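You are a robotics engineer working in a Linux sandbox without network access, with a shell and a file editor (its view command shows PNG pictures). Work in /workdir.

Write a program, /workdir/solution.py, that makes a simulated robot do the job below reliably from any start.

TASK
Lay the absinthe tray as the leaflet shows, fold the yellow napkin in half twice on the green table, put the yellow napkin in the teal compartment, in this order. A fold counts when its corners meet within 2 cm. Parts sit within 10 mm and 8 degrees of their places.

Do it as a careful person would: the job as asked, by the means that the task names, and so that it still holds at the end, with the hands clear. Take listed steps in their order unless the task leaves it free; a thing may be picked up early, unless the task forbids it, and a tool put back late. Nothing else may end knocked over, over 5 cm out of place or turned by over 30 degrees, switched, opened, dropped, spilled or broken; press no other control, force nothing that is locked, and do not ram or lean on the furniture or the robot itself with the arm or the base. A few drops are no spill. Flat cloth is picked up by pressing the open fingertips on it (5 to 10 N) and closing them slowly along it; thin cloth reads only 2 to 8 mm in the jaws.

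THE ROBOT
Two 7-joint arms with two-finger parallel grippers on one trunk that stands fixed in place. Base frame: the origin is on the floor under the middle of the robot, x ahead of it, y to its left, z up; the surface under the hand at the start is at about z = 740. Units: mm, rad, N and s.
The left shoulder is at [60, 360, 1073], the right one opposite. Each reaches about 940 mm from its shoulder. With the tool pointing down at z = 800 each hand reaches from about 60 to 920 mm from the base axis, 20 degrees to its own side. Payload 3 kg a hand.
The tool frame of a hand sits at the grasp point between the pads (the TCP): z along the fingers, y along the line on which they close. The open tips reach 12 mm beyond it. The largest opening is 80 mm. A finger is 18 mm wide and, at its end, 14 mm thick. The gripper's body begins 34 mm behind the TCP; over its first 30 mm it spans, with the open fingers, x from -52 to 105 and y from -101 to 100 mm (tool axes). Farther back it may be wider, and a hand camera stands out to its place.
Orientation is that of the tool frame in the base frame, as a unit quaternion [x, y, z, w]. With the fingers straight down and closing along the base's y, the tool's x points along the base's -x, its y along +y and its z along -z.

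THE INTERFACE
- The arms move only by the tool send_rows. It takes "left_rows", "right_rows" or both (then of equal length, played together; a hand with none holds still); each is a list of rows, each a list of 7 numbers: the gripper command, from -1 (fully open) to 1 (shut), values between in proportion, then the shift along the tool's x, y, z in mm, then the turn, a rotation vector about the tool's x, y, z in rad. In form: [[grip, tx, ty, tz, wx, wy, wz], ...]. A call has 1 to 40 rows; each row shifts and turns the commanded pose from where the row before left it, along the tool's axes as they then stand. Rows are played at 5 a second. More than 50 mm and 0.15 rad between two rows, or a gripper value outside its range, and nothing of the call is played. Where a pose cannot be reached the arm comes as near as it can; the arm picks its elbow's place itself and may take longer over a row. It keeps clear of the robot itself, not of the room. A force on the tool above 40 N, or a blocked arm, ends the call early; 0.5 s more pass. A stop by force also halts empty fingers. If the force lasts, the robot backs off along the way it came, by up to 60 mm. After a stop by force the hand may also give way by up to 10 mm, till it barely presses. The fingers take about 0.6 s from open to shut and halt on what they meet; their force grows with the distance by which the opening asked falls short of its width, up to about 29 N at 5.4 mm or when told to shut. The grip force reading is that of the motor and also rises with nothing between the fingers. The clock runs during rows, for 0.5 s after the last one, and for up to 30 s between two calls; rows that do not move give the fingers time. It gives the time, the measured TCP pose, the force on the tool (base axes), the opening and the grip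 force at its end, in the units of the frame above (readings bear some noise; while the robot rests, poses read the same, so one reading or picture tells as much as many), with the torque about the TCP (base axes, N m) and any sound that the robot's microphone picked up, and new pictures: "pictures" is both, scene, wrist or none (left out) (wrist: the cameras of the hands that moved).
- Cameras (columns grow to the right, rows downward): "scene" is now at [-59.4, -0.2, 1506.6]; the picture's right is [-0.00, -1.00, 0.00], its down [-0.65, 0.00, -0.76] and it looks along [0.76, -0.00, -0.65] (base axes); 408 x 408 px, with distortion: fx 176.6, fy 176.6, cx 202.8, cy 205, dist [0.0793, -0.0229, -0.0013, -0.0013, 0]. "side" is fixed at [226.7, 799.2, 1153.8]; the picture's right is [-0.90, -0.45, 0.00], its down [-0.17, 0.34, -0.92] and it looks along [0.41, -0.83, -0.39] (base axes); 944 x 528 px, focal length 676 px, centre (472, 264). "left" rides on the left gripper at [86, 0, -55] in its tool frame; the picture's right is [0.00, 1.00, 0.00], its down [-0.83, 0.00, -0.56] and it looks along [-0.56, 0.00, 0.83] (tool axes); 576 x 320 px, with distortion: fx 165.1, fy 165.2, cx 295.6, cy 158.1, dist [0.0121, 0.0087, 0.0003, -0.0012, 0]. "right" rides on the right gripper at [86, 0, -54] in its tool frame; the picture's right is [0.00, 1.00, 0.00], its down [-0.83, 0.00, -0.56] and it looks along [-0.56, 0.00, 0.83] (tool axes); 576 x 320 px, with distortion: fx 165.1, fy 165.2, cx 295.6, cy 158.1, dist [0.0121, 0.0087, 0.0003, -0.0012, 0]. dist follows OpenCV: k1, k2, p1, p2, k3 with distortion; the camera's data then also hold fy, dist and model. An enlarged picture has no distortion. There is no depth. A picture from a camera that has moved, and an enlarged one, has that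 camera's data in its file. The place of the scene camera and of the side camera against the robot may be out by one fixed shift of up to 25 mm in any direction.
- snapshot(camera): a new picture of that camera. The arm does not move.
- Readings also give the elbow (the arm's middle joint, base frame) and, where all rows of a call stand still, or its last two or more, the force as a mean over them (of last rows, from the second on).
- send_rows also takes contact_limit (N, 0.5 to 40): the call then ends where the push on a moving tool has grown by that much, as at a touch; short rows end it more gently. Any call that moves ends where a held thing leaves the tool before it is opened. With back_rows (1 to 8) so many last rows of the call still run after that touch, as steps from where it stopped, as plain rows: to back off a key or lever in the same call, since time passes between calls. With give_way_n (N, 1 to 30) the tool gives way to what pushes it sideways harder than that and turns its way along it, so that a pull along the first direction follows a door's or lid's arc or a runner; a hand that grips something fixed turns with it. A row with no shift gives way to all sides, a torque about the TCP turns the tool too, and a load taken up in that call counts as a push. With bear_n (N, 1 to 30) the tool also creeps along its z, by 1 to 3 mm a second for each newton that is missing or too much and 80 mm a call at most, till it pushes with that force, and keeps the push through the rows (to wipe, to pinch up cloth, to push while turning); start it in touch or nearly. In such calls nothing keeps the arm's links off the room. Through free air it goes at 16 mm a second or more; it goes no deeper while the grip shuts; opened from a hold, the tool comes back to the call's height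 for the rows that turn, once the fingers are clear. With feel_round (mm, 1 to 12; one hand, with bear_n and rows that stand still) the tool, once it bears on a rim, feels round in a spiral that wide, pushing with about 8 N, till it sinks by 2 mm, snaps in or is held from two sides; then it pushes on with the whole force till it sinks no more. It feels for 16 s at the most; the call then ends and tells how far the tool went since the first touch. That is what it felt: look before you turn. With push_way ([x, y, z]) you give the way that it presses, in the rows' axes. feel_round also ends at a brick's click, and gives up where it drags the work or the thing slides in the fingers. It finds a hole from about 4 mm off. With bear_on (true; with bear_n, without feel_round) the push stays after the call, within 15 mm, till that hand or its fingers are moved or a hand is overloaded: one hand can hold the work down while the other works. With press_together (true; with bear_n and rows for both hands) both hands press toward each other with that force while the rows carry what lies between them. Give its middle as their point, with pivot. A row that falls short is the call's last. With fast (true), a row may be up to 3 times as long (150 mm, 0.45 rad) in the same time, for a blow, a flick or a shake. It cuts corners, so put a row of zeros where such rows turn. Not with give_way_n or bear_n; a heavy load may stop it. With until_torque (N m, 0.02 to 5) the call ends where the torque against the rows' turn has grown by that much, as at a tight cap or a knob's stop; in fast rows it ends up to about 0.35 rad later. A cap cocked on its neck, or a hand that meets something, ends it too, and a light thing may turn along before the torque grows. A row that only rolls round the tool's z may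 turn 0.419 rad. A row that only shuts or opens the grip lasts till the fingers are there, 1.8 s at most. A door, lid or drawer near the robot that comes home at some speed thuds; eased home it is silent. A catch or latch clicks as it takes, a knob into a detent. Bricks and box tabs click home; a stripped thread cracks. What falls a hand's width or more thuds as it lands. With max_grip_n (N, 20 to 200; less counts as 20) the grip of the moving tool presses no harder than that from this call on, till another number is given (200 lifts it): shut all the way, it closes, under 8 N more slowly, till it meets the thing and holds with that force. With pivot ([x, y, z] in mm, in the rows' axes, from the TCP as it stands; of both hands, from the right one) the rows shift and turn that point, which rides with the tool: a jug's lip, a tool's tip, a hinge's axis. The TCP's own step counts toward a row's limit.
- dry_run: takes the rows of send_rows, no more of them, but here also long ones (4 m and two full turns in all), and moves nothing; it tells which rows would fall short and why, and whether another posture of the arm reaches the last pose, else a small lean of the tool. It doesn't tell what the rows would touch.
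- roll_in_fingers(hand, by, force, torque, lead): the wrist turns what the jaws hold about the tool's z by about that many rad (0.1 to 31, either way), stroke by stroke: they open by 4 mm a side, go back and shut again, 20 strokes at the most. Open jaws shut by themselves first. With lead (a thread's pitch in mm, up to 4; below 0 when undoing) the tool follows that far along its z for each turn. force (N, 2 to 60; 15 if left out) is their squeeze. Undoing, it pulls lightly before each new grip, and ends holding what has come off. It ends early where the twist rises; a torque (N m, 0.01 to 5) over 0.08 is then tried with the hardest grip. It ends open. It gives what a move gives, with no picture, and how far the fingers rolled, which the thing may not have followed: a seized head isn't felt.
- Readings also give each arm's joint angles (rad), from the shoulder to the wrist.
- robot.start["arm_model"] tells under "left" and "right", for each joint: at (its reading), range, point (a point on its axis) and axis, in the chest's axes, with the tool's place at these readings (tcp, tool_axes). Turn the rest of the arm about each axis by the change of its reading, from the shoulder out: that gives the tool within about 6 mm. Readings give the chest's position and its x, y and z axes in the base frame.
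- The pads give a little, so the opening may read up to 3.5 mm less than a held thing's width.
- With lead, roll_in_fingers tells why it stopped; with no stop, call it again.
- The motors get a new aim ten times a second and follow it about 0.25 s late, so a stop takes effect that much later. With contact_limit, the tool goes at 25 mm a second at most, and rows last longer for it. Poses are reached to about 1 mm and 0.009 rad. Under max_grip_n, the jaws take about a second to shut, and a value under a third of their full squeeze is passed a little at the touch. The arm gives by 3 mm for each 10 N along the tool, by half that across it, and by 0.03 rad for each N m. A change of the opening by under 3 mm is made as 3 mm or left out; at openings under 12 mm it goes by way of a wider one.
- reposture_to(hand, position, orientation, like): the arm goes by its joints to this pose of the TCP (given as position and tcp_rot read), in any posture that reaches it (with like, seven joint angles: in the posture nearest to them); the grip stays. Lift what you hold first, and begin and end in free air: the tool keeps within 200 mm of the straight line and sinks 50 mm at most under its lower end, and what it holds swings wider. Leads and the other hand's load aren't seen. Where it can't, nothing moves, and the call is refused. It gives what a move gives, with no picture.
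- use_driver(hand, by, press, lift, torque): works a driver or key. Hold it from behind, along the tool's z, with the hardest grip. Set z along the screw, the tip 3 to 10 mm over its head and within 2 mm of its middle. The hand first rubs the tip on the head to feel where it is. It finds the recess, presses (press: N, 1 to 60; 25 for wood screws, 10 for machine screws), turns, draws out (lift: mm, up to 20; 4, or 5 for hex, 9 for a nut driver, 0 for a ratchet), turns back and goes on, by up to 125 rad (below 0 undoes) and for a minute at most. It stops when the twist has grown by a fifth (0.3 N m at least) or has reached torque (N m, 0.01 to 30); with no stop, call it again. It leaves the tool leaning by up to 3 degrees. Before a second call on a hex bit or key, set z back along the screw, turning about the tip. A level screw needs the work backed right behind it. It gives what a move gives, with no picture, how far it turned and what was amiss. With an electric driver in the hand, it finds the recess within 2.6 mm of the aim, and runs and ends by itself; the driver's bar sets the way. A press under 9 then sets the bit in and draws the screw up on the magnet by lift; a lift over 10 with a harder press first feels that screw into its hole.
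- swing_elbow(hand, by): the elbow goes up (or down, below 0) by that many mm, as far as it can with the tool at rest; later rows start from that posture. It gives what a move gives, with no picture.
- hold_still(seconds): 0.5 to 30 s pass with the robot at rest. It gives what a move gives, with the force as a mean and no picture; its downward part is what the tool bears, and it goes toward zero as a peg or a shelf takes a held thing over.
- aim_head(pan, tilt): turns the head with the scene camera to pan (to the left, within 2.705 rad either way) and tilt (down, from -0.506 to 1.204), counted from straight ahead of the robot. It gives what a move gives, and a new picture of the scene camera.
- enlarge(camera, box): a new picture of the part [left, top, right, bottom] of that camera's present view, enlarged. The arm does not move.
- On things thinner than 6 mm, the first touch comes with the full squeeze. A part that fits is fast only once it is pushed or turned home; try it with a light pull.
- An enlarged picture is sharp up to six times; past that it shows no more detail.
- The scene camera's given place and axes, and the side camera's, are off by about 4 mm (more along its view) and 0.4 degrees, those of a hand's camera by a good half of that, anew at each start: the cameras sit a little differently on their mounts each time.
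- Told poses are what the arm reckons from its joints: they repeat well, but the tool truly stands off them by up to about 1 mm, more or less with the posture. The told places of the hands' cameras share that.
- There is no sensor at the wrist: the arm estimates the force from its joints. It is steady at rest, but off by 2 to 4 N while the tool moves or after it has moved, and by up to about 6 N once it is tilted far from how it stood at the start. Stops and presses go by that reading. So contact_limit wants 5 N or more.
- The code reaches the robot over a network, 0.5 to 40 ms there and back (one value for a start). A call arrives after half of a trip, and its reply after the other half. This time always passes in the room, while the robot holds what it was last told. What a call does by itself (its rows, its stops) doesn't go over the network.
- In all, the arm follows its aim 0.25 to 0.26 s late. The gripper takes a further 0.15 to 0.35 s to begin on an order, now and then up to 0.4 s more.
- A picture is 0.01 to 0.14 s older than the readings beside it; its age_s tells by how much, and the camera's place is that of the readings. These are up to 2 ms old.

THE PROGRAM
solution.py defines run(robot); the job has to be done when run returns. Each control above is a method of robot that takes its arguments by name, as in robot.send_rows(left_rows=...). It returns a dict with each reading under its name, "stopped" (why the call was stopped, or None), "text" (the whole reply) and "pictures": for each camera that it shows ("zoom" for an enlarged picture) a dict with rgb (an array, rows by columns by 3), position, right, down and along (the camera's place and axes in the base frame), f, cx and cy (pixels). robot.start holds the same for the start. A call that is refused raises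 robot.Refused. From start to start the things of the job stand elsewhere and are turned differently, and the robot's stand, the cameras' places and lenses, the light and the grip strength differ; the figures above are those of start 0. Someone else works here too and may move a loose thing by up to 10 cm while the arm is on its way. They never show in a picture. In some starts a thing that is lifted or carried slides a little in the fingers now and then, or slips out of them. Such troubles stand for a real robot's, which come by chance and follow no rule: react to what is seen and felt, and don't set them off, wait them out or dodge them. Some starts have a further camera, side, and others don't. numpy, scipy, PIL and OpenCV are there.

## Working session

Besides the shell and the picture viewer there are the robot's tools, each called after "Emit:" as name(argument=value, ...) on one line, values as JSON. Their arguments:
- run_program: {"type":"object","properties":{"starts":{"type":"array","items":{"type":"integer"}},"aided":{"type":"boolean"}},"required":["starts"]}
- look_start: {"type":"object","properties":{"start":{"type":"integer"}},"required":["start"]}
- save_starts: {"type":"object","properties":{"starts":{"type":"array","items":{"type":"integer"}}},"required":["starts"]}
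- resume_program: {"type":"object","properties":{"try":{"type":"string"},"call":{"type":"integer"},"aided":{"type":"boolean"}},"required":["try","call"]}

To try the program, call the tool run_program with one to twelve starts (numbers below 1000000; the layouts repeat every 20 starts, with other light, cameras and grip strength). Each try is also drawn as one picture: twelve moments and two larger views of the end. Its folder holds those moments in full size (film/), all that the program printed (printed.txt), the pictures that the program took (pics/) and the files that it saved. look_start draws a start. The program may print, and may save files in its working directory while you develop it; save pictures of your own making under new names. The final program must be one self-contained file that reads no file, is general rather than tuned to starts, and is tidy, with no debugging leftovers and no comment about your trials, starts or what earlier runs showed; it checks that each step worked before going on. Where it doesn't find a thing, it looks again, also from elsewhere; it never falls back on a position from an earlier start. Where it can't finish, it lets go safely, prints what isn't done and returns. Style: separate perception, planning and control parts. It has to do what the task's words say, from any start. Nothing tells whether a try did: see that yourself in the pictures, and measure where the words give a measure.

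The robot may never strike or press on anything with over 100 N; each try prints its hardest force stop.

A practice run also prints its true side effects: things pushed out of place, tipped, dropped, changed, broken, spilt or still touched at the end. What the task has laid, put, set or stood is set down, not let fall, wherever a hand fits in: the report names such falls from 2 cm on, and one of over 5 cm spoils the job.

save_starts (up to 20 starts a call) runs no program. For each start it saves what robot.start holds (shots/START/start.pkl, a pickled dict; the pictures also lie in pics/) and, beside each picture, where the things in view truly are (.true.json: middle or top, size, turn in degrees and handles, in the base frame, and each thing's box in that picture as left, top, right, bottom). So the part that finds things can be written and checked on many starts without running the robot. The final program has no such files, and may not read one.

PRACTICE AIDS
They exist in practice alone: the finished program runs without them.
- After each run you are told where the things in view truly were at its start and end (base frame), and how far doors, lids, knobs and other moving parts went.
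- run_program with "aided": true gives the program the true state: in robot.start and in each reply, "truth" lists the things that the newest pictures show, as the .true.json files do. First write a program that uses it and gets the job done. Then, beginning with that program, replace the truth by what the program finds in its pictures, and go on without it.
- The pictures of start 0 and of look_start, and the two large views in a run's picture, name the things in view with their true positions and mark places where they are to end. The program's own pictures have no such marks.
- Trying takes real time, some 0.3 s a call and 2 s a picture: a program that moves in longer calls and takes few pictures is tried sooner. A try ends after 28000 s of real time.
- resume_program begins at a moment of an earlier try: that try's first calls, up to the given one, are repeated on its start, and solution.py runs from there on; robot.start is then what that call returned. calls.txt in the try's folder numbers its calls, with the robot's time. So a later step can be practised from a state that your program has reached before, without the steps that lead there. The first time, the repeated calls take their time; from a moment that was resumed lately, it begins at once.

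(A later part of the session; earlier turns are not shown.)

```bash
cd /workdir; cat src/4_control.py src/5_task.py
```

```text
# ======================================================================== control

class Arms:
    """Turns paths into rows. A path is a list of poses, each with or without a jaw opening."""

    def __init__(self, robot):
        self.robot = robot
        self.reading = robot.start
        self.asked = {hand: self.opening(hand) for hand in HANDS}
        self.linkages = {hand: Linkage(hand, robot.start) for hand in HANDS}

    def pose(self, hand):
        turn = Rotation.from_quat(self.reading[hand + '_tcp_rot']) * Rotation.from_euler('y', math.pi)
        angles = turn.as_euler('ZYX') * [1, -1, -1]
        return wound(hand, [*self.reading[hand + '_position'], *angles])

    def opening(self, hand):
        return self.reading[hand + '_opening']

    def holds(self, hand):
        return self.asked[hand] < 1 and self.opening(hand) > 0.5

    def angles(self, hand):
        return np.array(self.reading[hand + '_joint angles'])

    def play(self, paths, step=45, turn=0.14, jaw_step=80, rest=0, **options):
        """Plays the paths of one or both hands in step; returns why they were stopped, or None."""
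        lines = {}
        for hand, path in paths.items():
            line = [np.append(self.pose(hand), self.asked[hand])]
            for pose in path:
                line.append(np.append(pose, line[-1][6])[:7])
            lines[hand] = np.array(line)
        counts = np.max([np.maximum(step_counts(line, step, turn),
                                    np.ceil(np.abs(np.diff(line[:, 6])) / jaw_step).astype(int))
                         for line in lines.values()], axis=0)
        rows = {hand: self.rows(np.vstack([line[0], divided(line, counts), *[line[-1]] * rest]))
                for hand, line in lines.items()}
        for first in range(0, counts.sum() + rest, 40):
            chunk = {hand + '_rows': rows[hand][first:first + 40] for hand in rows}
            self.reading = self.robot.send_rows(**chunk, **options)
            for hand in rows:
                self.asked[hand] = 40 * (1 - chunk[hand + '_rows'][-1][0])
            if self.reading['stopped']:
                return self.reading['stopped']
        return None

    @staticmethod
    def rows(line):
        axes = tool_axes(line)
        shifts = np.einsum('kji,kj->ki', axes[:-1], np.diff(line[:, :3], axis=0))
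        turns = Rotation.from_matrix(np.einsum('kji,kjl->kil', axes[:-1], axes[1:])).as_rotvec()
        return np.column_stack([np.clip(1 - line[1:, 6] / 40, -1, 1), shifts, turns]).tolist()

    def move(self, paths, slack=5, **options):
        """As play, for moves that have to arrive."""
        stopped = self.play(paths, **options)
        if stopped:
            self.wait(paths, 5)  # fingers that have lost their hold shut meanwhile
            raise Trouble(stopped)
        for hand, path in paths.items():
            if np.linalg.norm(self.pose(hand)[:3] - path[-1][:3]) > slack:
                raise Trouble(f'the {hand} hand fell short')

    def nudge(self, shifts, **options):
        return self.play({hand: [shifted(self.pose(hand), by)] for hand, by in shifts.items()},
                         **options)

    def jaws(self, hands, opening, jaw_step=80, rest=2, **options):
        """Opens or shuts the fingers in place; a first touch may end a call, so it is repeated."""
        for _ in range(3):
            if not self.play({hand: [np.append(self.pose(hand), opening)] for hand in hands},
                             jaw_step=jaw_step, rest=rest, **options):
                break

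    def wait(self, hands, rows, **options):
        self.nudge({hand: np.zeros(3) for hand in hands}, rest=rows - 1, **options)

    def press(self, hand, force, touch):
        """Presses down with a force, which the arm's give of about 2 N per mm tells best."""
        start = self.pose(hand)[2]
        depth = start - touch + 0.8
        self.nudge({hand: -UP * depth}, step=3, rest=2)
        given = depth - (start - self.pose(hand)[2])
        self.nudge({hand: -UP * (force / 2 - given)}, rest=2)

    def reposture(self, hand, pose, like):
        try:
            self.reading = self.robot.reposture_to(
                hand=hand, position=pose[:3].tolist(), like=like.tolist(),
                orientation=Rotation.from_matrix(tool_axes(pose)).as_quat().tolist())
        except self.robot.Refused:
            return False
        return True

    def unwind(self, hand, stride=0.3):
        """Long moves wind an arm toward the ends of its joints; this takes the twist out."""
        pose, reached, linkage = self.pose(hand), self.angles(hand), self.linkages[hand]
        for posture in linkage.unwinding(reached, *linkage.forward(reached)[:2]):
            if np.abs(posture - reached).max() > stride:
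                reached = posture
                if not self.reposture(hand, pose, posture):
                    break

    def can_follow(self, hand, path):
        line = np.array([np.append(self.pose(hand), 80), *path])
        reply = self.robot.dry_run(**{hand + '_rows': self.rows(line)})
        return 'fall short' not in reply['text']



# ======================================================================== the job

def parking(hand):
    return pose_at((340, 680 * SIDE[hand], 1080))


class Worker:
    """What all steps share: the arms, the eyes and what is known of the scene."""

    def __init__(self, robot):
        self.arms = Arms(robot)
        self.eyes = Eyes(robot, self.arms)
        self.scene, self.laid = self.eyes.scene, []
        self.planner = Planner(self.scene, self.arms.linkages)

    def travel(self, hand, pose, opening=None, load=(), skip=(), **options):
        """Takes a hand to a pose by a clear route; the jaws change only once it is there."""
        self.arms.unwind(hand)
        start = self.arms.pose(hand)
        path = list(self.planner.route(hand, start, wound(hand, pose), self.arms.angles(hand),
                                       self.arms.opening(hand), load, skip))
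        if opening is not None:
            path.append(np.append(path[-1], opening))
        self.arms.move({hand: path}, slack=12, turn=0.145, rest=1, **options)
        self.arms.unwind(hand)

    def rise(self, hand, height):
        """Lifts a hand straight out from among the things."""
        pose = self.arms.pose(hand)
        if pose[2] < height - 10:
            top = within_reach(hand, shifted(pose, UP * (height - pose[2])))
            self.arms.play({hand: [shifted(pose, UP * min(30, height - pose[2])), top]}, step=25)

    def park(self, hand):
        """Takes an empty hand aside, by its joints if the arm cannot follow the route."""
        pose = parking(hand)
        if np.linalg.norm(self.arms.pose(hand)[:3] - pose[:3]) > 20:
            try:
                self.travel(hand, pose)
            except Trouble:
                self.rise(hand, 1100)
                self.arms.reposture(hand, pose, self.arms.linkages[hand].natural(pose))

    def look_from_above(self, hand, point, yaw, height):
        self.park(OTHER[hand])
        self.travel(hand, self.planner.viewpoint(hand, point, yaw, height), 80)

    def survey(self, offsets=(0, -30, 30)):
        """Looks over the table from above all things on it, and from elsewhere if one is missed."""
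        arms = self.arms
        arms.play({hand: [np.append(shifted(arms.pose(hand), UP * (1060 - arms.pose(hand)[2])), 80)]
                   for hand in HANDS})
        for offset in offsets:
            for x in (400, 560, 720):
                arms.play({hand: [pose_at((x + offset, y + offset, 1060), 0, -19 * DEG)]
                           for hand, y in zip(HANDS, (270, -290))}, rest=1)
                self.eyes.glance(near=x == 400)
            missed = self.eyes.take_stock(self.laid)
            if not missed:
                return
        raise Unfinished('not found: ' + ', '.join(missed))

    def persist(self, step, tries):
        """Repeats a step until it reports that it is done, looking anew after each trouble."""
        for attempt in range(tries):
            try:
                if step():
                    return
            except Trouble as trouble:
                print(f'Looking again: {trouble}')
                self.let_go_safely()
                for hand in HANDS:
                    self.park(hand)
                self.survey(np.roll((-30, 30, 0), attempt))
        raise Unfinished(f'given up after {tries} tries')

    def let_go_safely(self):
        """Lowers what the fingers still hold until it rests, opens them and lifts the hands."""
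        arms = self.arms
        holding = [hand for hand in HANDS if arms.holds(hand)]
        if holding:
            arms.play({hand: [shifted(arms.pose(hand), UP * (TABLE + 22 - arms.pose(hand)[2]))]
                       for hand in holding}, step=5, contact_limit=5)
        for hand in holding:
            arms.jaws([hand], min(80, arms.opening(hand) + 24), jaw_step=6)
        for hand in HANDS:
            self.rise(hand, 940)


class TrayLayer:
    """Puts the parts on the tray."""

    def __init__(self, worker):
        self.worker, self.arms, self.eyes = worker, worker.arms, worker.eyes
        self.scene, self.planner, self.laid = worker.scene, worker.planner, worker.laid
        self.measured_tray, self.missed, self.corrected = None, set(), []

    def measure_tray(self):
        """Takes a close look at the rings, unless the tray is still where that last showed it."""
        if self.laid[1:] or np.array_equal(self.scene['tray'], self.measured_tray):
            return
        rings = placed(self.scene['tray'], (-15, *LARGE_RING[1:]))
        self.worker.look_from_above('right', rings, 0, 230)
        view = self.eyes.look('right', rings, 300)
        if not self.eyes.confirm('tray', [view], self.scene['tray'], 10, 0.05, lenient=True):
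            raise Trouble('the tray is not where it was')
        self.measured_tray = self.scene['tray']

    def lay_next(self):
        """One transfer of the next part toward its place; True once all parts are laid."""
        name = PARTS[len(self.laid)]
        self.measure_tray()
        if self.in_place(name):
            hand = 'right'
            self.worker.look_from_above(hand, self.scene[name][:3] + UP * HEIGHT[name], 0, 190)
        else:
            self.corrected += [name] * int(self.planner.misfit(name) < 1.5)
            move = self.planner.next_transfer(name, self.eyes.napkin)
            hand = move.hand
            if not self.carry_out(move) or move.spot is not None:
                return False
        if self.inspect(name, hand):
            self.laid.append(name)
        return len(self.laid) == len(PARTS)

    def in_place(self, name):
        """The margin kept to the task's limits shrinks with each attempt to correct a part."""
        return self.planner.misfit(name) < min(0.85, 0.65 + 0.1 * self.corrected.count(name))

    def carry_out(self, move):
        yaw = self.grasp_pose(move)[3]
        self.worker.park(OTHER[move.hand])
        try:
            if not self.approach(move):
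                return False
            if not self.in_place(move.name):
                self.pick(move)
                self.put(move)
        except Trouble:
            self.planner.failures.append((move.name, move.hand, yaw))
            raise
        return True

    def grasp_pose(self, move):
        return wound(move.hand, placed(self.scene[move.name], move.grasp))

    def approach(self, move):
        """Comes down over the part, looking on the way; False if it has to be planned anew."""
        name, hand, grip = move.name, move.hand, GRIPS[move.name]
        over_top = HEIGHT[name] + 14 - move.grasp[2]
        planned = self.scene[name]
        on_glass = planned[2] > TABLE + 100  # whose rim misleads a look from afar
        for height in (110, 25, 25, 25):
            before = self.scene[name]
            hover = shifted(self.grasp_pose(move), UP * (over_top + height))
            if height > 50:
                self.worker.travel(hand, within_reach(hand, hover), grip.opening)
                if on_glass:
                    continue
            else:
                self.arms.move({hand: [hover]}, step=30, rest=1)
            view = self.eyes.look_at(hand, name, 200 if height > 50 else 150)
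            reach = 8 if on_glass else 35
            if not self.eyes.confirm(name, [view], before, reach, lenient=name in self.missed):
                self.missed.add(name)
                raise Trouble(f'the {name} is not where it was')
            now = self.scene[name]
            if distance(planned, now) > 12 or abs(wrap(now[3] - planned[3])) > 10 * DEG:
                break
            if height < 50 and distance(before, now) < 3.5:
                return True
        return False

    def pick(self, move):
        name, hand, arms = move.name, move.hand, self.arms
        grasp = self.grasp_pose(move)
        arms.move({hand: [shifted(grasp, UP * (HEIGHT[name] + 22 - move.grasp[2]))]}, step=10)
        arms.play({hand: [grasp]}, step=5, contact_limit=6)
        if arms.pose(hand)[2] > grasp[2] + 4:
            arms.play({hand: [grasp]}, step=3, contact_limit=6)
        if arms.pose(hand)[2] > grasp[2] + 4:
            raise Trouble(f'the fingers met something over the {name}')
        arms.jaws([hand], 0, jaw_step=6)
        self.check_hold(move)

    def check_hold(self, move):
        grip = GRIPS[move.name]
        if not grip.narrowest <= self.arms.opening(move.hand) <= grip.widest:
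            raise Trouble(f'the {move.name} is not in the fingers')

    def put(self, move):
        """Carries the part to where it is to go, or back if that cannot be done."""
        name, hand = move.name, move.hand
        taken, width = self.arms.pose(hand), self.arms.opening(hand)
        try:
            self.arms.move({hand: [shifted(taken, UP * (70 if name == 'saucer' else 30))]}, step=10)
            self.bring_over(move, self.planner.release_pose(move, move.release))
            if move.spot is None and self.eyes.has_moved(hand, SUPPORT[name]):
                if SUPPORT[name] in self.laid:
                    self.laid.pop()
                raise Trouble(f'the {SUPPORT[name]} has moved')
            held = self.planner.slid(move, self.arms.opening(hand) - width)
            release = self.planner.release_pose(move, held)
            self.arms.move({hand: [shifted(release, UP * 22)]}, step=10)
            self.check_hold(move)
        except Trouble:
            if self.arms.holds(hand):
                back = wound(hand, placed(spun(self.scene[name], move.grasp[3] - move.release[3]),
                                          move.release))
                self.bring_over(move, back)
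                self.set_down(move, back)
            raise
        self.set_down(move, release)
        self.scene[name] = spun(self.planner.goal(name) if move.spot is None else move.spot,
                                move.spin)

    def bring_over(self, move, pose):
        self.check_hold(move)
        self.worker.travel(move.hand, shifted(pose, UP * 35), skip=(move.name,), step=30,
                           load=load_points(move.name, move.release))
        self.check_hold(move)

    def set_down(self, move, pose):
        """Lowers the part until it rests, lets it go and leaves it."""
        name, hand, arms = move.name, move.hand, self.arms
        arms.play({hand: [pose]}, step=3, contact_limit=5)
        if arms.pose(hand)[2] > pose[2] + 2:
            arms.play({hand: [pose]}, step=2, contact_limit=5)
        arms.jaws([hand], GRIPS[name].release, jaw_step=4)
        away = shifted(pose, -tool_axes(pose)[:, 2] * 22 if name == 'saucer' else UP * 22)
        arms.play({hand: [away]}, step=5)
        hover = shifted(away, UP * (HEIGHT[name] + 60 - move.release[2]))
        arms.play({hand: [np.append(within_reach(hand, hover), max(60, GRIPS[name].release))]},
                  step=25, rest=1)

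    def inspect(self, name, hand):
        """Whether the part is in its place, looking from further sides where that is in doubt."""
        eyes, expected, yaw, views = self.eyes, self.scene[name], self.arms.pose(hand)[3], []
        for turn in (0, 60, -60):
            if views:
                top = expected[:3] + UP * HEIGHT[name]
                self.worker.look_from_above(hand, top, yaw + turn * DEG, 190)
            views.append(eyes.look_at(hand, name, 130 if name == 'cube' else 200))
            found = eyes.confirm(name, views, expected, 4 if name == 'cube' and not turn else 14)
            if found and self.in_place(name):
                return True
        if not found:
            raise Trouble(f'the {name} is not where it was put')
        return False
```

```bash
cd /workdir; cat src/6_cloth.py; cat dev/b.sh; cat dev/trace.py
```

```text
class NapkinFolder:
    """Folds the napkin twice and takes it to the tray."""

    def __init__(self, worker):
        self.worker, self.arms, self.eyes = worker, worker.arms, worker.eyes
        self.scene, self.planner = worker.scene, ClothPlanner(worker.planner)
        self.loose_way = 45 * DEG  # in which the corners of the folded napkin point

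    def look_at_napkin(self, hand, yaw, height):
        self.worker.look_from_above(hand, self.eyes.napkin.mean(axis=0), yaw, height)

    def holds(self, way):
        """The frame midway between the hands, and their poses in it."""
        poses = {hand: self.arms.pose(hand) for hand in HANDS}
        frame = np.array([*(poses['left'] + poses['right'])[:3] / 2, way])
        return frame, {hand: seen_from(frame, pose) for hand, pose in poses.items()}

    def postures(self):
        return {hand: (self.arms.pose(hand), self.arms.angles(hand)) for hand in HANDS}

    def carry(self, frames, holds, **options):
        self.arms.move(pair_paths(frames, holds), slack=12, **options)

    def let_go(self, opening):
        self.arms.jaws(HANDS, opening, jaw_step=15, rest=0 if opening < 40 else 2)
        self.arms.nudge({hand: UP * 60 for hand in HANDS})
        self.arms.nudge({hand: UP * 120 for hand in HANDS})

    def check_pinches(self, least):
        """Lets the cloth down again unless each hand has enough of it."""
        if any(self.arms.opening(hand) < thickness for hand, thickness in least.items()):
            self.arms.nudge({hand: UP * (TABLE + 18 - self.arms.pose(hand)[2]) for hand in HANDS},
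                            step=10)
            self.let_go(30)
            return False
        return True

    def slide_flat(self, corners, slide):
        """Draws the flat napkin sideways under the open fingertips."""
        arms, hand = self.arms, 'left' if slide > 0 else 'right'
        frame, holds = self.planner.side_pinches(corners)
        pose = wound(hand, placed(frame, holds[hand]))
        self.worker.park(OTHER[hand])
        self.worker.travel(hand, shifted(pose, UP * 50), 80)
        arms.move({hand: [shifted(pose, UP * 6)]}, step=25, rest=2)
        arms.press(hand, 5, TABLE + 13.5)
        arms.nudge({hand: slide * heading(frame[3] + math.pi / 2)}, step=8, bear_n=5)
        arms.nudge({hand: UP * 80}, step=20)
        self.eyes.napkin = corners + [0, slide, 0]

    def fold_first(self):
        arms = self.arms
        edge = np.array([self.scene['table'][0], self.eyes.napkin[:, 1].mean(), TABLE])
        self.worker.look_from_above('left', edge + (30, 0, 0), 0, 240)
        self.eyes.measure_edge('left', edge)
        self.look_at_napkin('left', 0, 380)
        self.eyes.lying('left', 0)
        corners = self.eyes.napkin
        slide = self.planner.room_making(corners)
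        if slide:
            self.slide_flat(corners, slide)
            return False
        frame, holds = self.planner.side_pinches(corners)
        for hand, path in pair_paths([shifted(frame, UP * 190)], holds).items():
            self.worker.travel(hand, path[0], 60)
        frame, holds = self.planner.side_pinches(self.eyes.napkin_sides())
        laying = self.planner.first_laying(holds, self.postures())
        self.carry([shifted(frame, UP * 50), shifted(frame, UP * 4)], holds, step=30)
        arms.wait(HANDS, 6, bear_n=7)
        arms.jaws(HANDS, 0, jaw_step=4, rest=0, bear_n=7)
        arms.wait(HANDS, 3)
        frame, holds = self.holds(frame[3])
        arms.nudge({hand: UP * 30 for hand in HANDS}, step=15)
        if not self.check_pinches({'left': 0.5, 'right': 0.5}):
            return False
        hanging = shifted(frame, UP * 172)
        self.carry([hanging], holds, step=15)
        self.carry([(hanging + laying[0]) / 2, laying[0]], holds, step=20, turn=0.08, rest=3)
        self.carry(laying[1:], holds, step=48)
        self.let_go(30)
        self.eyes.napkin = placed(laying[-1], lattice((-130, 20), (-150, 150), (-18,)))
        return True

    def clamp(self, tips, thinnest):
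        """Takes what overhangs the table's edge, each hand at its tip; False if it is missed."""
        arms = self.arms
        for lean in np.array(LEANS) * DEG:
            clamps = {hand: self.planner.edge_clamp(hand, tip, lean) for hand, tip in tips.items()}
            if all(arms.can_follow(hand, shifted(approach + closing, (-5, 0, 0)))
                   for hand, (approach, closing) in clamps.items()):
                break
        else:
            raise Trouble('the napkin cannot be reached at the edge of the table')
        approach, closing = ({hand: clamp[part] for hand, clamp in clamps.items()} for part in (0, 1))
        arms.move(approach, step=25)
        arms.play(closing, step=4, jaw_step=6)
        arms.play({hand: path[-1:] for hand, path in closing.items()}, step=4, jaw_step=6, rest=4)
        if all(arms.opening(hand) > thinnest for hand in tips):
            return True
        arms.play({hand: closing[hand][::-1] + approach[hand][::-1] for hand in tips},
                  step=10, jaw_step=10)
        return False

    def fold_second(self):
        arms, eyes, planner = self.arms, self.eyes, self.planner
        self.look_at_napkin('left', 0, 330)
        eyes.lying('left', 1)
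        tips = {}
        for (hand, side), corner in zip(SIDE.items(), eyes.napkin):
            lookout = pose_at(corner + (60, 16 * side, 170), -side * math.pi / 2)
            self.worker.travel(hand, lookout, 80)
            tips[hand] = eyes.corner(hand, corner, side * 135 * DEG) - (0, side * TUNE['inset'], 0)
        flap = self.scene['table'][0] - tips['left'][0] + 7
        if not self.clamp(tips, 1.0):
            return False
        spacing = distance(*tips.values()) + 2 * TUNE['stretch']
        near_left, near_right, far_right, far_left = eyes.napkin
        end = np.array([*far_left[:2], TABLE, bearing(far_left + far_right - near_left - near_right)])
        inset = -seen_from(end, tips['left'])[1] - TUNE['stretch']
        arms.nudge({hand: UP * 15 for hand in HANDS})
        arms.move(planner.folding(end, inset, spacing, planner.RAISING[:1]), step=14, slack=10)
        end = planner.drawing(end)[1]
        arms.move(planner.folding(end, inset, spacing, planner.RAISING), step=14, rest=1, slack=10)
        end = placed(eyes.strip_end(end), (TUNE['aim'] - flap, 0, 0, 0))
        arms.move(planner.folding(end, TUNE['gap'], spacing, planner.LOWERING), step=10, rest=1, slack=10)
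        self.let_go(72)
        eyes.napkin = placed(end, lattice((flap, flap - 150), (0, -150), (3,)))
        return True

    def come_astride(self, loose, closed):
        """Sets the left hand's fingers down behind the closed corner."""
        pose = self.planner.astride(loose, closed, -8)
        self.worker.travel('left', shifted(pose, UP * 50), 44)
        self.arms.move({'left': [shifted(pose, UP * 8)]}, step=25)
        self.arms.move({'left': [pose]}, step=4)

    def leave_corner(self):
        away = placed(self.arms.pose('left')[:4], (15, 0, 0, 0, 0, 0))
        self.arms.move({'left': [away, shifted(away, UP * 100)]}, step=20)

    def turn_round(self, loose, closed):
        path = self.planner.turning(loose, closed)
        self.come_astride(loose, closed)
        self.arms.move({'left': path[:1]}, step=4)
        self.arms.move({'left': path[1:]}, step=16, slack=10)
        self.leave_corner()
        self.eyes.napkin, self.loose_way = path[-1][None, :3] - (90, 0, 10), math.pi

    def push_to_edge(self, loose, closed):
        """Slides the folded napkin, by its closed corner, till the loose corners overhang."""
        aim = self.scene['table'][0] - 36
        if loose[0] < aim + 6:
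            return loose
        self.come_astride(loose, closed)
        offset = loose - self.eyes.nearest_tip(loose)
        pose = self.planner.astride(loose, closed, 27)
        for _ in range(12):
            pose, loose = self.planner.pushing(pose, loose, aim)
            self.arms.move({'left': [pose]}, step=8)
            seen = self.eyes.nearest_tip(loose) + offset
            if distance(seen, loose) < 45:
                loose = seen
            if loose[0] < aim + 3:
                break
        self.leave_corner()
        self.eyes.napkin = np.array([loose, pose[:3]])
        return loose

    def take_corners(self, loose):
        """Takes all four loose corners at the table's edge; returns the path to lay them, if so."""
        lookout = pose_at((self.scene['table'][0] + 25, loose[1], TABLE + 150), math.pi / 2)
        self.worker.park('left')
        self.worker.travel('right', lookout, 80)
        loose, closed = self.eyes.folded_napkin('right', math.pi)
        path = self.planner.tray_laying(bearing(closed - loose))
        tip = self.eyes.corner('right', np.array([*loose[:2], TABLE + 1]), math.pi)
        taken = tip[0] < self.scene['table'][0] - 25 and self.clamp({'right': tip}, 2.5)
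        return path if taken else None

    def lay_in_tray(self, path):
        arms = self.arms
        arms.move({'right': path[1:-1]}, step=15, slack=10)
        arms.play({'right': [np.append(path[-2], 60)]}, rest=4)
        arms.play({'right': path[-1:]}, step=10)

    def stow(self):
        arms = self.arms
        self.look_at_napkin('left', 0, 300)
        loose, closed = self.eyes.folded_napkin('left', self.loose_way)
        if abs(bearing(closed - loose)) > 20 * DEG:
            self.turn_round(loose, closed)
            return False
        path = self.take_corners(self.push_to_edge(loose, closed))
        if not path:
            return False
        arms.move({'right': self.planner.peeling(arms.pose('right'), 250)}, step=15, rest=2, slack=15)
        self.worker.travel('right', path[0], load=self.planner.HANGING, step=25)
        arms.wait(['right'], 3)
        if not arms.holds('right'):
            raise Trouble('the napkin has slipped from the fingers')
        self.lay_in_tray(path)
        self.worker.look_from_above('right', placed(self.scene['tray'], COMPARTMENT), 0, 320)
        if not self.eyes.napkin_in_tray('right'):
            raise Unfinished('the napkin is not seen lying within the compartment')
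        return True


def run(robot):
    worker = Worker(robot)
    layer, folder = TrayLayer(worker), NapkinFolder(worker)
    steps = [('laying the tray', layer.lay_next, 40),
             ('the first fold', folder.fold_first, 6),
             ('the second fold', folder.fold_second, 4),
             ('putting the napkin in the teal compartment', folder.stow, 6)]
    try:
        worker.survey()
        while steps:
            worker.persist(*steps[0][1:])
            steps.pop(0)
    except (Unfinished, robot.Refused) as reason:
        print(f"Not done: {', '.join(step[0] for step in steps)} ({reason})")
    worker.let_go_safely()
#!/bin/bash
cd /workdir; cat src/0_head.py src/1_geometry.py src/2_perception.py src/3_planning.py src/3b_cloth_planning.py src/4_control.py src/5_task.py src/6_cloth.py "$@" > solution.py

# ---- dev tracing
import pickle, os, time, traceback
KEYS = dict(carafe='carafe', saucer='saucer', glass='glass', spoon='slotted spoon', cube='cube', rest='rest', tray='tray', leaflet='leaflet', table='table', napkin='napkin')
def log(*a):
    open('log.txt', 'a').write(' '.join(np.array2string(x, precision=1, suppress_small=True, separator=',').replace(' ', '').replace('\n', '') if isinstance(x, np.ndarray) else '%.2f' % x if isinstance(x, float) else str(x) for x in a) + ' #%d\n' % getattr(DEV, 'calls', 0))
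def true_frames(truth):
    out = {}
    for t in truth or []:
        for k, e in KEYS.items():
            if not t['name'].endswith(e): continue
            if k == 'napkin': out[k] = np.array(t['own_corners']); out['napkin_c'] = np.array(t['centre']); continue
            if k == 'table': out[k] = np.array([t['top'][0] - 350, t['top'][1], 740, 0.]); continue
            yaw = t['yaw'] * DEG + dict(spoon=math.pi, rest=math.pi / 2, leaflet=math.pi / 2).get(k, 0)
            f = np.array([*t['centre'][:2], t['foot_top_z'][0], wrap(yaw)])
            if k == 'leaflet': f = placed(f, (-96.5, 0, 0, 0))
            out[k] = f
    return out
class DEV: truth = {}; n = 0; w = None; tag = ''; raw = []
def variant(tag):
    for i in range(999):
        try: os.mkdir('/tmp/var_%s_%d' % (tag, i)); return i
        except FileExistsError: pass
def hook(cls, name, before=None, after=None):
    f = getattr(cls, name)
    def g(self, *a, **k):
        if before: before(self, *a, **k)
        t = time.process_time(); r = f(self, *a, **k); DEV.cpu = time.process_time() - t
        if after: after(self, r, *a, **k)
        return r
    setattr(cls, name, g)
def _shoot(self, box):
    r = self.robot.enlarge(camera=self.name, box=list(map(float, box))); z = dict(r['pictures']['zoom']); DEV.raw = r.get('truth') or []; DEV.truth.update(true_frames(DEV.raw))
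    os.makedirs('v', exist_ok=True); z['rgb'] = cv2.imencode('.png', z['rgb'])[1]; hand = self.name in HANDS
    pickle.dump(dict(pic=z, hand=self.name, tag=DEV.tag, truth=dict(DEV.truth), seen=list(true_frames(DEV.raw)), raw=DEV.raw, pose=self.stance()[0] if hand else None, opening=self.stance()[1] if hand else None, scene={k: v.copy() for k, v in DEV.w.scene.items()}), open('v/%03d_%s.pkl' % (DEV.n, DEV.tag), 'wb')); DEV.n += 1
    return r['pictures']['zoom']
Camera.shoot = _shoot
def err(name, f):
    if name not in DEV.truth: return f
    d = f - DEV.truth[name]; d[3] = wrap(d[3], 2 * math.pi / SYMMETRY.get(name, 2 if name == 'rest' else 1)) / DEG * (SYMMETRY.get(name) != 24)
    return d * [1, name != 'table', 1, 1]
def nap(tag, *more):
    if 'napkin' not in DEV.truth: return log('NAP', tag, *more)
    C = DEV.truth['napkin']; L = seen_from([*C.mean(0), bearing(DEV.truth['napkin_c'] - C.mean(0)) + 45 * DEG], C)
    log('NAP', tag, 'S %.1f' % max(np.linalg.norm(a - b) for a in C for b in C), L[[0, 3, 2, 1], :2].round().astype(int), *more)
_locate = locate
def locate(name, *a):
    DEV.m = _locate(name, *a); return DEV.m
def settag(t): return lambda s, *a, **k: setattr(DEV, 'tag', t + ('_' + a[1] if t in ('find', 'hover') else ''))
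for n_, t_ in dict(glance='survey', look_at='find', has_moved='hover', lying='lying', napkin_sides='side', corner='corner', measure_edge='edge', nearest_tip='tips', napkin_in_tray='end').items(): hook(Eyes, n_, settag(t_))
hook(Worker, '__init__', after=lambda s, r, *a: setattr(DEV, 'w', s))
hook(Eyes, 'confirm', after=lambda s, r, name, views, frame, reach, *a, **k: log('  see' if r else '  MISS', name, len(views), reach, 'fit', DEV.m.fit, 'err', err(name, DEV.m.frame), 'moved %.0f' % distance(frame, DEV.m.frame)))
hook(Eyes, 'recognise', after=lambda s, r, name, views: log('  rec' if r else '  NOTFOUND', name, 'fit', DEV.m.fit, 'err', err(name, s.scene.get(name, DEV.m.frame)), 'cpu', DEV.cpu))
hook(Eyes, 'has_moved', after=lambda s, r, hand, name: log('  HASMOVED' if r else '  stays', name, 'best', DEV.m.fit, err(name, DEV.m.frame), 'open', DEV.w.arms.opening(hand)))
hook(Eyes, 'napkin_sides', after=lambda s, r: log('NAP sides err', (r - DEV.truth.get('napkin', 0))[:, :2]))
def _lying(s, r, hand, folds):
    if folds == 1 and 'napkin' in DEV.truth: log('NAP strip %.2f' % (area(r) / 9e4), 'y %.0f' % s.napkin[:, 1].mean(), seen_from([*s.napkin[3], 0], DEV.truth['napkin'])[[0, 3, 2, 1], :2].round().astype(int), 'hang %.0f' % (DEV.truth['table'][0] - DEV.truth['napkin'][:, 0].min()))
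hook(Eyes, 'lying', after=_lying)
hook(Eyes, 'measure_edge', after=lambda s, r, *a: log('NAP edge err', err('table', s.scene['table'])[0] if 'table' in DEV.truth else ''))
hook(Eyes, 'nearest_tip', after=lambda s, r, p: 'napkin' in DEV.truth and log('NAP push hand', DEV.w.arms.pose('left')[:2], 'true x-F %.0f' % (DEV.truth['napkin'][:, 0].min() - s.scene['table'][0]), 'heading %.0f' % (bearing(DEV.truth['napkin_c'] - DEV.truth['napkin'].mean(0)) / DEG), 'seen', r[:2], 'expected', p[:2]))
hook(Eyes, 'folded_napkin', after=lambda s, r, *a: nap('folded', 'way %.0f' % (bearing(r[1] - r[0]) / DEG), 'B', seen_from(DEV.B, DEV.truth['napkin'])[[0, 3, 2, 1], :2].round().astype(int) if 'napkin' in DEV.truth and abs(bearing(r[1] - r[0])) > 1 else ''))
hook(Eyes, 'corner', after=lambda s, r, h, p, way: way == math.pi and nap('over', 'hang %.0f' % (s.scene['table'][0] - r[0]), 'y %.0f' % r[1]))
hook(Eyes, 'napkin_in_tray', after=lambda s, r, *a: nap('end', r, 'centre', (seen_from(DEV.truth['tray'], DEV.truth['napkin_c']) - COMPARTMENT) if 'napkin' in DEV.truth else '', 't', DEV.w.arms.reading['time_s']))
hook(NapkinFolder, 'check_pinches', before=lambda s, *a: log('NAP pinch', s.arms.opening('left'), s.arms.opening('right')))
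hook(NapkinFolder, 'clamp', after=lambda s, r, *a: log('NAP clamp', r, *[s.arms.opening(h) for h in a[0]], 'lean %.0f' % (s.arms.pose('right')[5] / DEG), 'F', np.array(s.arms.reading['right_contact_force'])))
hook(Planner, 'next_transfer', after=lambda s, m, name, n: log('PLAN', name, m.hand, 'cost %.1f' % m.cost, 'spot', m.spot, 'yaw %.0f pitch %.0f rel roll %.0f spin %.0f' % (wrap(m.grasp[3] + s.scene[name][3]) / DEG, m.grasp[4] / DEG, m.release[5] / DEG, m.spin / DEG), 'cpu %.1f' % DEV.cpu))
def _played(self, r, paths, **kw):
    for h, p in paths.items():
        e = self.pose(h)[:3] - p[-1][:3]
        if (r or np.linalg.norm(e) > 4) and 'bear_n' not in kw: log('  STOP', h, str(r)[:70], e, self.pose(h), self.angles(h), [t[:150] for t in self.reading['text'].split('\n') if 'short' in t])
hook(Arms, 'play', after=_played)
hook(Arms, 'reposture', after=lambda s, r, hand, pose, like: r or log('  REFUSED reposture', hand, pose))
def _inspected(s, r, n, hand):
    T = DEV.truth
    e = seen_from(T['tray'], T[n]) - [*PLACES[n], 0] if n in T else np.zeros(4); e[3] = wrap(e[3], 2 * math.pi / SYMMETRY[n]) / DEG * (SYMMETRY[n] < 24)
    log('LAID' if r else 'OFF', n, 'misfit', float(s.planner.misfit(n)), 'true', e, 't', s.arms.reading['time_s'])
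hook(TrayLayer, 'inspect', after=_inspected)
hook(ClothPlanner, 'first_laying', after=lambda s, r, *a: log('LANE F', s.scene['table'][0], r[-1][:2], 'later %.1f' % s.later_cost(r[-1][1] + 57), 'cpu %.1f' % DEV.cpu))
_print = print
def print(*a, **k): _print(*a, **k); log('PRINT', *a)
hook(Arms, 'press', before=lambda s, hand, force, touch: log('NAP press', hand, force))
hook(Eyes, 'strip_end', before=settag('B'), after=lambda s, r, e: log('NAP B', seen_from(e, r)[:2], '%.1f' % ((r[3] - e[3]) / DEG), seen_from(r, DEV.truth['napkin'])[[0, 3], :2].round().astype(int) if 'napkin' in DEV.truth else '') or setattr(DEV, 'B', r))
hook(TrayLayer, 'measure_tray', before=lambda s: setattr(DEV, 'tag', 'rings'))
def hang(tag, s):
    DEV.tag = 'hang'; s.eyes.head.look(s.arms.pose('right')[:3] - UP * 80, 300); p = s.arms.pose('right')
    if 'napkin_c' in DEV.truth: log('NAP', tag, 'centre in hand', seen_from(p[:4], DEV.truth['napkin_c']), 'corners', seen_from(p[:4], DEV.truth['napkin'].mean(0)), 'lean', p[4:] / DEG)
def _wait(s, r, hands, rows, **k):
    if DEV.calls and list(hands) == ['right'] and s.opening('right') < 12 and 'cube' in DEV.w.laid + DEV.skip: hang('hanging', DEV.w); hang('hanging', DEV.w)
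DEV.skip = []
hook(Arms, 'wait', after=_wait)
def _clamped(s, r, *a):
    if r and 'napkin' in DEV.truth: log('NAP diagonal %.1f' % (bearing(DEV.truth['napkin_c'] - DEV.truth['napkin'].mean(0)) / DEG), 'off %.1f' % (DEV.truth['napkin'].mean(0)[1] - s.arms.pose('right')[1]))
hook(NapkinFolder, 'take_corners', after=_clamped)
def _laid(s, r, *a):
    if 'napkin' not in DEV.truth: return
    f = placed(DEV.truth['tray'], (*COMPARTMENT, 0)); c = seen_from(f, DEV.truth['napkin'].mean(0)); f[3] += round((bearing(c) - 45 * DEG) / (90 * DEG)) * 90 * DEG + 45 * DEG
    log('NAP lies centre', seen_from(f, DEV.truth['napkin_c']), 'corners', seen_from(f, DEV.truth['napkin'].mean(0)), 'way %.0f' % (wrap(f[3]) / DEG))
hook(Eyes, 'napkin_in_tray', after=_laid)
REPLAY = None
class Tape:
    """Records replies; with REPLAY = (folder, n) the first n calls are answered from that folder's tape."""
    def __init__(s, robot):
        s.robot, s.Refused, s.out, s.n = robot, robot.Refused, open('tape.pkl', 'wb'), 0
        s.src = REPLAY and open(REPLAY[0] + '/tape.pkl', 'rb'); s.start = s.keep(s.read() if REPLAY else robot.start)
    def read(s):
        r = pickle.load(s.src)
        if isinstance(r, dict):
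            for p in r.get('pictures', {}).values(): p['rgb'] = cv2.imdecode(p['rgb'], 1)
        return r
    def keep(s, r):
        c = r if isinstance(r, str) else {**r, 'pictures': {k: {**p, 'rgb': cv2.imencode('.png', p['rgb'])[1]} for k, p in (r.get('pictures') or {}).items()}}
        pickle.dump(c, s.out); s.out.flush(); return r
    def __getattr__(s, name):
        def call(**kw):
            s.n += 1; DEV.calls = s.n
            if REPLAY and s.n <= REPLAY[1]: r = s.read()
            else:
                try: r = getattr(s.robot, name)(**kw)
                except s.Refused as e: r = str(e)
            if isinstance(s.keep(r), str): raise s.Refused(r)
            return r
        return call
DEV.calls = 0
_run = run
def run(robot):
    try:
        if 'setup' in globals(): setup()
        _run(robot if os.path.isdir('/tmp/fake') and os.getcwd().startswith('/tmp/fake') else Tape(robot))
    except Exception: log(traceback.format_exc()); print('EXC')
```

```bash
cd /workdir; cat dev/z.py dev/snap.py; ls dev; cat dev/tape.py dev/pk.py; sed -n 298,305p src/3_planning.py; ls runs | tail -14
```

```text
# ---- cloth-only harness with real perception
def skip_tray(stow=True):
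    TrayLayer.lay_next = lambda self: True; DEV.skip = ['cube']
    if not stow:
        def stow_(self):
            self.look_at_napkin('left', 0, 300); self.eyes.folded_napkin('left', self.loose_way); return True
        NapkinFolder.stow = stow_

def snap(tag, point, span, cams=('side', 'scene')):
    w = DEV.w; DEV.tag = tag; point = np.array(point[:3], float)
    for c in cams:
        if c in HANDS: w.eyes.look(c, point, span)
        elif c in w.arms.robot.start['pictures']: Camera(w.arms.robot, c).look(point, span)
aided_eyes.py
b.sh
b_aided.sh
base081.py
c1.py
c2.py
c3.py
c4.py
e1.py
e10.py
e11.py
e12.py
e13.py
e14.py
e15.py
e16.py
e17.py
e18.py
e19.py
e2.py
e20.py
e21.py
e22.py
e23.py
e24.py
e25.py
e26.py
e27.py
e28.py
e29.py
e3.py
e30.py
e31.py
e32.py
e33.py
e34.py
e35.py
e36.py
e37.py
e38.py
e4.py
e5.py
e6.py
e7.py
e8.py
e9.py
f2.py
fake.py
fk.sh
geo.py
h1.py
hand.py
k1.py
lib.py
logs.py
mont.py
off.py
p1.py
pk.py
plan_test.py
prof.py
pv.py
rel.py
rel.sh
run.sh
snap.py
stat.py
strip.py
t_cl.py
t_edge.py
t_find.py
t_head.py
t_head2.py
t_held.py
t_re.py
t_sp.py
t_sp2.py
t_surv.py
t_surv2.py
tape.py
tl.py
tl2.py
tl3.py
tr.py
trace.py
v1.py
wid.py
x1.py
y.py
y1.py
y2.py
y3.py
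y4.py
y5.py
y6.py
ys.sh
z.py
z1.py
z2.py
z3.py
z4.py
z5.py
z6.py
z7.py
z8.py
z9.py
zs.sh
import pickle,re,sys,glob,numpy as np
np.set_printoptions(precision=1,suppress=True,linewidth=200)
def tape(run):
    f=open(run+'/tape.pkl','rb'); out=[]
    while True:
        try: r=pickle.load(f)
        except EOFError: return out
        if isinstance(r,dict): r.pop('pictures',None)
        out.append(r)
def marks(run,pat): return [int(l.rsplit('#',1)[1]) for l in open(run+'/log.txt') if re.search(pat,l)]
import pickle,glob,cv2,numpy as np
def load(f):
    d=pickle.load(open(f,'rb')); d['pic']['rgb']=cv2.imdecode(d['pic']['rgb'],1); d['file']=f; return d
def sheet(ims,cols=3,w=None,out='/tmp/m.png',labels=None):
    ims=[np.ascontiguousarray(i if i.ndim==3 else np.dstack([i]*3)).astype('u1') for i in ims]
    if w: ims=[cv2.resize(i,(w,int(i.shape[0]*w/i.shape[1])),interpolation=cv2.INTER_AREA if w<i.shape[1] else cv2.INTER_CUBIC) for i in ims]
    H=max(i.shape[0] for i in ims); W=max(i.shape[1] for i in ims); rows=-(-len(ims)//cols); S=np.zeros((H*rows,W*cols,3),'u1')
    for k,i in enumerate(ims):
        if labels: i=i.copy(); cv2.putText(i,str(labels[k]),(3,13),0,.42,(255,0,255),1)
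        S[k//cols*H:k//cols*H+i.shape[0],k%cols*W:k%cols*W+i.shape[1]]=i
    cv2.imwrite(out,S[...,::-1])
if __name__=='__main__':
    import sys
    fs=[f for p in sys.argv[3:] for f in sorted(glob.glob(p))]
    sheet([load(f)['pic']['rgb'] for f in fs],int(sys.argv[1]),int(sys.argv[2]),labels=[f.split('start')[-1].replace('/v/',' ')[:-4] for f in fs])
            takes = self.best_spins(hand, frame, take, turns, grip.opening,
                                    (name, 'rest') if on_rest else (name,))
            leaves = takes and self.best_spins(hand, target, leave, turns, grip.release, (name,))
            for (taking, turn), (leaving, spin) in itertools.product(takes, leaves):
                grasp = placed((0, 0, 0, turn), take)
                total = cost + taking + leaving + self.doubt(name, hand, frame[3] + grasp[3])
                options.append(Transfer(total, name, hand, grasp, leave, spin, spot))
        for option in sorted(options, key=lambda option: option.cost)[:12]:
083_start765
083_start779
084_start780
084_start781
084_start786
084_start787
084_start789
084_start791
084_start792
084_start794
084_start795
084_start796
084_start798
084_start799
```

```bash
cd /workdir; cat runs/084_start798/log.txt | head -60; cat runs/084_start798/calls.txt | sed -n 60,130p | cut -c1-220
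```

```text
  rec table fit 0.89 err [-0.9,0.,0.,0.] cpu 1.16 #12
  rec leaflet fit 0.71 err [1.,-0.9,0.,0.3] cpu 1.32 #12
  rec tray fit 0.88 err [0.6,-0.2,0.,-0.3] cpu 3.16 #12
  rec rest fit 0.88 err [0.1,-2.5,0.,0.1] cpu 1.40 #12
  rec saucer fit 0.89 err [-0.5,-0.5,0.,0.] cpu 0.59 #12
  rec carafe fit 0.65 err [-0.6,-0.9,0.,-0.] cpu 0.61 #12
  rec spoon fit 0.70 err [-0.1,-2.1,0.,-0.2] cpu 2.27 #12
  rec cube fit 0.50 err [0.6,-1.7,-1.,-1.4] cpu 1.07 #12
  rec glass fit 0.49 err [-0.1,-1.7,0.,0.] cpu 1.14 #12
  see tray 1 10 fit 0.71 err [-0.9,0.6,0.,0.3] moved 2 #16
PLAN carafe right cost 2.1 spot None yaw 75 pitch 20 rel roll 0 spin 195 cpu 0.4 #16
  see carafe 1 35 fit 0.70 err [0.3,-0.1,0.,-0.] moved 1 #19
  see carafe 1 35 fit 0.63 err [0.5,-0.2,0.,-0.] moved 0 #21
  stays tray best 0.61 [2.4,0.6,0.,-0.7] open 27.30 #27
  see carafe 1 14 fit 0.57 err [-0.3,-0.3,0.,-0.] moved 2 #33
LAID carafe misfit 0.17 true [1.5,-0.7,0.,0.] t 65.00 #33
PLAN saucer right cost 5.0 spot None yaw 90 pitch 0 rel roll 36 spin 120 cpu 0.4 #33
  STOP right None [-2.7,-0.9,-3.3] [383.3,245.6,878.7,1.6,-0.,0.4] [0.6,0.7,0.6,1.7,-1.,0.9,0.2] [] #34
  see saucer 1 35 fit 0.96 err [0.3,0.7,0.,0.] moved 1 #37
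  see saucer 1 35 fit 0.83 err [-0.3,-0.,0.,0.] moved 1 #39
  STOP right stopped in row 4 (right hand): the force on the tool changed by as muc [0.4,0.2,1.6] [386.6,247.2,762.7,1.6,0.,0.4] [1.1,0.8,-0.,1.7,-0.7,0.5,0.1] [] #41
  STOP right stopped in row 4 (right hand): the held thing left the tool; the comma [-0.2,-0.2,-31.7] [386.4,246.9,800.9,1.6,0.,0.4] [1.1,0.8,0.,1.7,-0.7,0.6,0.1] [] #43
PRINT Looking again: stopped in row 4 (right hand): the held thing left the tool; the commanded pose is now the measured one #44
  see leaflet 8 12 fit 0.76 err [1.5,0.1,0.,0.3] moved 1 #61
  rec leaflet fit 0.76 err [1.,-0.9,0.,0.3] cpu 0.42 #61
  see tray 8 12 fit 0.85 err [-1.,-1.,0.,0.2] moved 2 #61
  rec tray fit 0.85 err [-0.9,0.6,0.,0.3] cpu 0.34 #61
  see rest 8 12 fit 0.87 err [0.6,-1.9,0.,0.3] moved 1 #61
  rec rest fit 0.87 err [0.1,-2.5,0.,0.1] cpu 0.08 #61
  see saucer 8 12 fit 0.90 err [0.6,0.1,0.,0.] moved 0 #61
  rec saucer fit 0.90 err [0.7,-0.,0.,0.] cpu 0.04 #61
  see spoon 8 12 fit 0.68 err [0.2,-1.6,0.,-0.2] moved 1 #61
  rec spoon fit 0.68 err [-0.1,-2.1,0.,-0.2] cpu 0.08 #61
  see cube 8 12 fit 0.48 err [1.,-2.,-1.,-1.3] moved 0 #61
  rec cube fit 0.48 err [0.6,-1.7,-1.,-1.4] cpu 0.05 #61
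  see glass 8 12 fit 0.49 err [0.3,-0.9,0.,0.] moved 1 #61
  rec glass fit 0.49 err [-0.1,-1.7,0.,0.] cpu 0.06 #61
PLAN saucer right cost 6.1 spot None yaw 30 pitch 0 rel roll -36 spin 195 cpu 0.4 #61
  see saucer 1 35 fit 0.97 err [0.5,0.2,0.,0.] moved 0 #67
  see saucer 1 35 fit 0.83 err [0.7,0.3,0.,0.] moved 0 #69
  STOP right stopped in row 5 (right hand): the held thing left the tool; the comma [-0.9,0.4,-24.6] [464.3,201.8,806.9,0.5,-0.,-0.4] [0.5,0.8,0.5,1.7,0.1,0.5,0.2] [] #73
PRINT Looking again: stopped in row 5 (right hand): the held thing left the tool; the commanded pose is now the measured one #74
  see leaflet 8 12 fit 0.71 err [1.9,-0.3,0.,0.2] moved 1 #90
  rec leaflet fit 0.71 err [1.,-0.9,0.,0.3] cpu 0.43 #90
  see tray 8 12 fit 0.85 err [-0.6,-0.8,0.,0.3] moved 1 #90
  rec tray fit 0.85 err [-0.9,0.6,0.,0.3] cpu 0.34 #90
  see rest 8 12 fit 0.87 err [0.5,-1.8,0.,0.2] moved 1 #90
  rec rest fit 0.87 err [0.1,-2.5,0.,0.1] cpu 0.08 #90
  see saucer 8 12 fit 0.90 err [-0.3,0.2,0.,0.] moved 2 #90
  rec saucer fit 0.90 err [-1.3,2.3,0.,0.] cpu 0.04 #90
  see spoon 8 12 fit 0.67 err [0.1,-1.6,0.,-0.2] moved 1 #90
  rec spoon fit 0.67 err [-0.1,-2.1,0.,-0.2] cpu 0.08 #90
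  see cube 8 12 fit 0.53 err [0.8,-1.6,-1.,-1.9] moved 0 #90
  rec cube fit 0.53 err [0.6,-1.7,-1.,-1.4] cpu 0.05 #90
  see glass 8 12 fit 0.49 err [0.3,-1.,0.,0.] moved 1 #90
  rec glass fit 0.49 err [-0.1,-1.7,0.,0.] cpu 0.06 #90
PLAN saucer right cost 6.2 spot None yaw 135 pitch 0 rel roll 36 spin 120 cpu 0.4 #90
  see saucer 1 35 fit 0.97 err [-0.1,0.7,0.,0.] moved 2 #97
  see saucer 1 35 fit 0.82 err [-0.2,0.4,0.,0.] moved 0 #99
  STOP right stopped in row 4 (right hand): the force on the tool changed by as muc [0.5,-0.2,1.6] [403.2,208.,762.7,2.4,-0.,0.4] [1.1,0.8,-0.1,1.9,-0.5,0.1,-0.8] [] #101
60 109.5 s enlarge
61 109.5 s enlarge
62 112.3 s reposture_to
63 117.4 s send_rows
64 118.6 s reposture_to
65 119.9 s reposture_to
66 126.0 s send_rows
67 126.0 s enlarge
68 127.3 s send_rows
69 127.4 s enlarge
70 128.4 s send_rows
71 129.7 s send_rows
72 136.8 s send_rows
73 138.2 s send_rows
74 139.7 s send_rows
75 141.6 s send_rows
76 142.8 s reposture_to
77 150.3 s send_rows
78 151.5 s reposture_to
79 152.8 s send_rows
80 155.4 s send_rows
81 155.5 s enlarge
82 155.5 s enlarge
83 155.5 s enlarge
84 155.5 s enlarge
85 157.2 s send_rows
86 157.2 s enlarge
87 157.2 s enlarge
88 159.1 s send_rows
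89 159.1 s enlarge
90 159.1 s enlarge
91 161.9 s reposture_to
92 167.0 s send_rows
93 168.1 s reposture_to
94 174.8 s send_rows
95 176.0 s reposture_to
96 177.2 s reposture_to
97 177.2 s enlarge
98 178.5 s send_rows
99 178.6 s enlarge
100 179.5 s send_rows
101 181.1 s send_rows
102 188.2 s send_rows
103 189.6 s send_rows
104 191.1 s send_rows
105 192.8 s send_rows
106 200.7 s send_rows
107 201.9 s reposture_to
108 203.2 s reposture_to
109 204.3 s reposture_to
110 205.5 s send_rows
111 208.2 s send_rows
112 208.2 s enlarge
113 208.3 s enlarge
114 208.3 s enlarge
115 208.3 s enlarge
116 209.8 s send_rows
117 209.8 s enlarge
118 209.9 s enlarge
119 211.6 s send_rows
120 211.6 s enlarge
121 211.6 s enlarge
122 214.3 s reposture_to
123 215.4 s reposture_to
124 220.6 s send_rows
125 221.8 s reposture_to
126 223.1 s reposture_to
127 229.8 s send_rows
128 229.8 s enlarge
129 231.2 s send_rows
130 231.2 s enlarge
```

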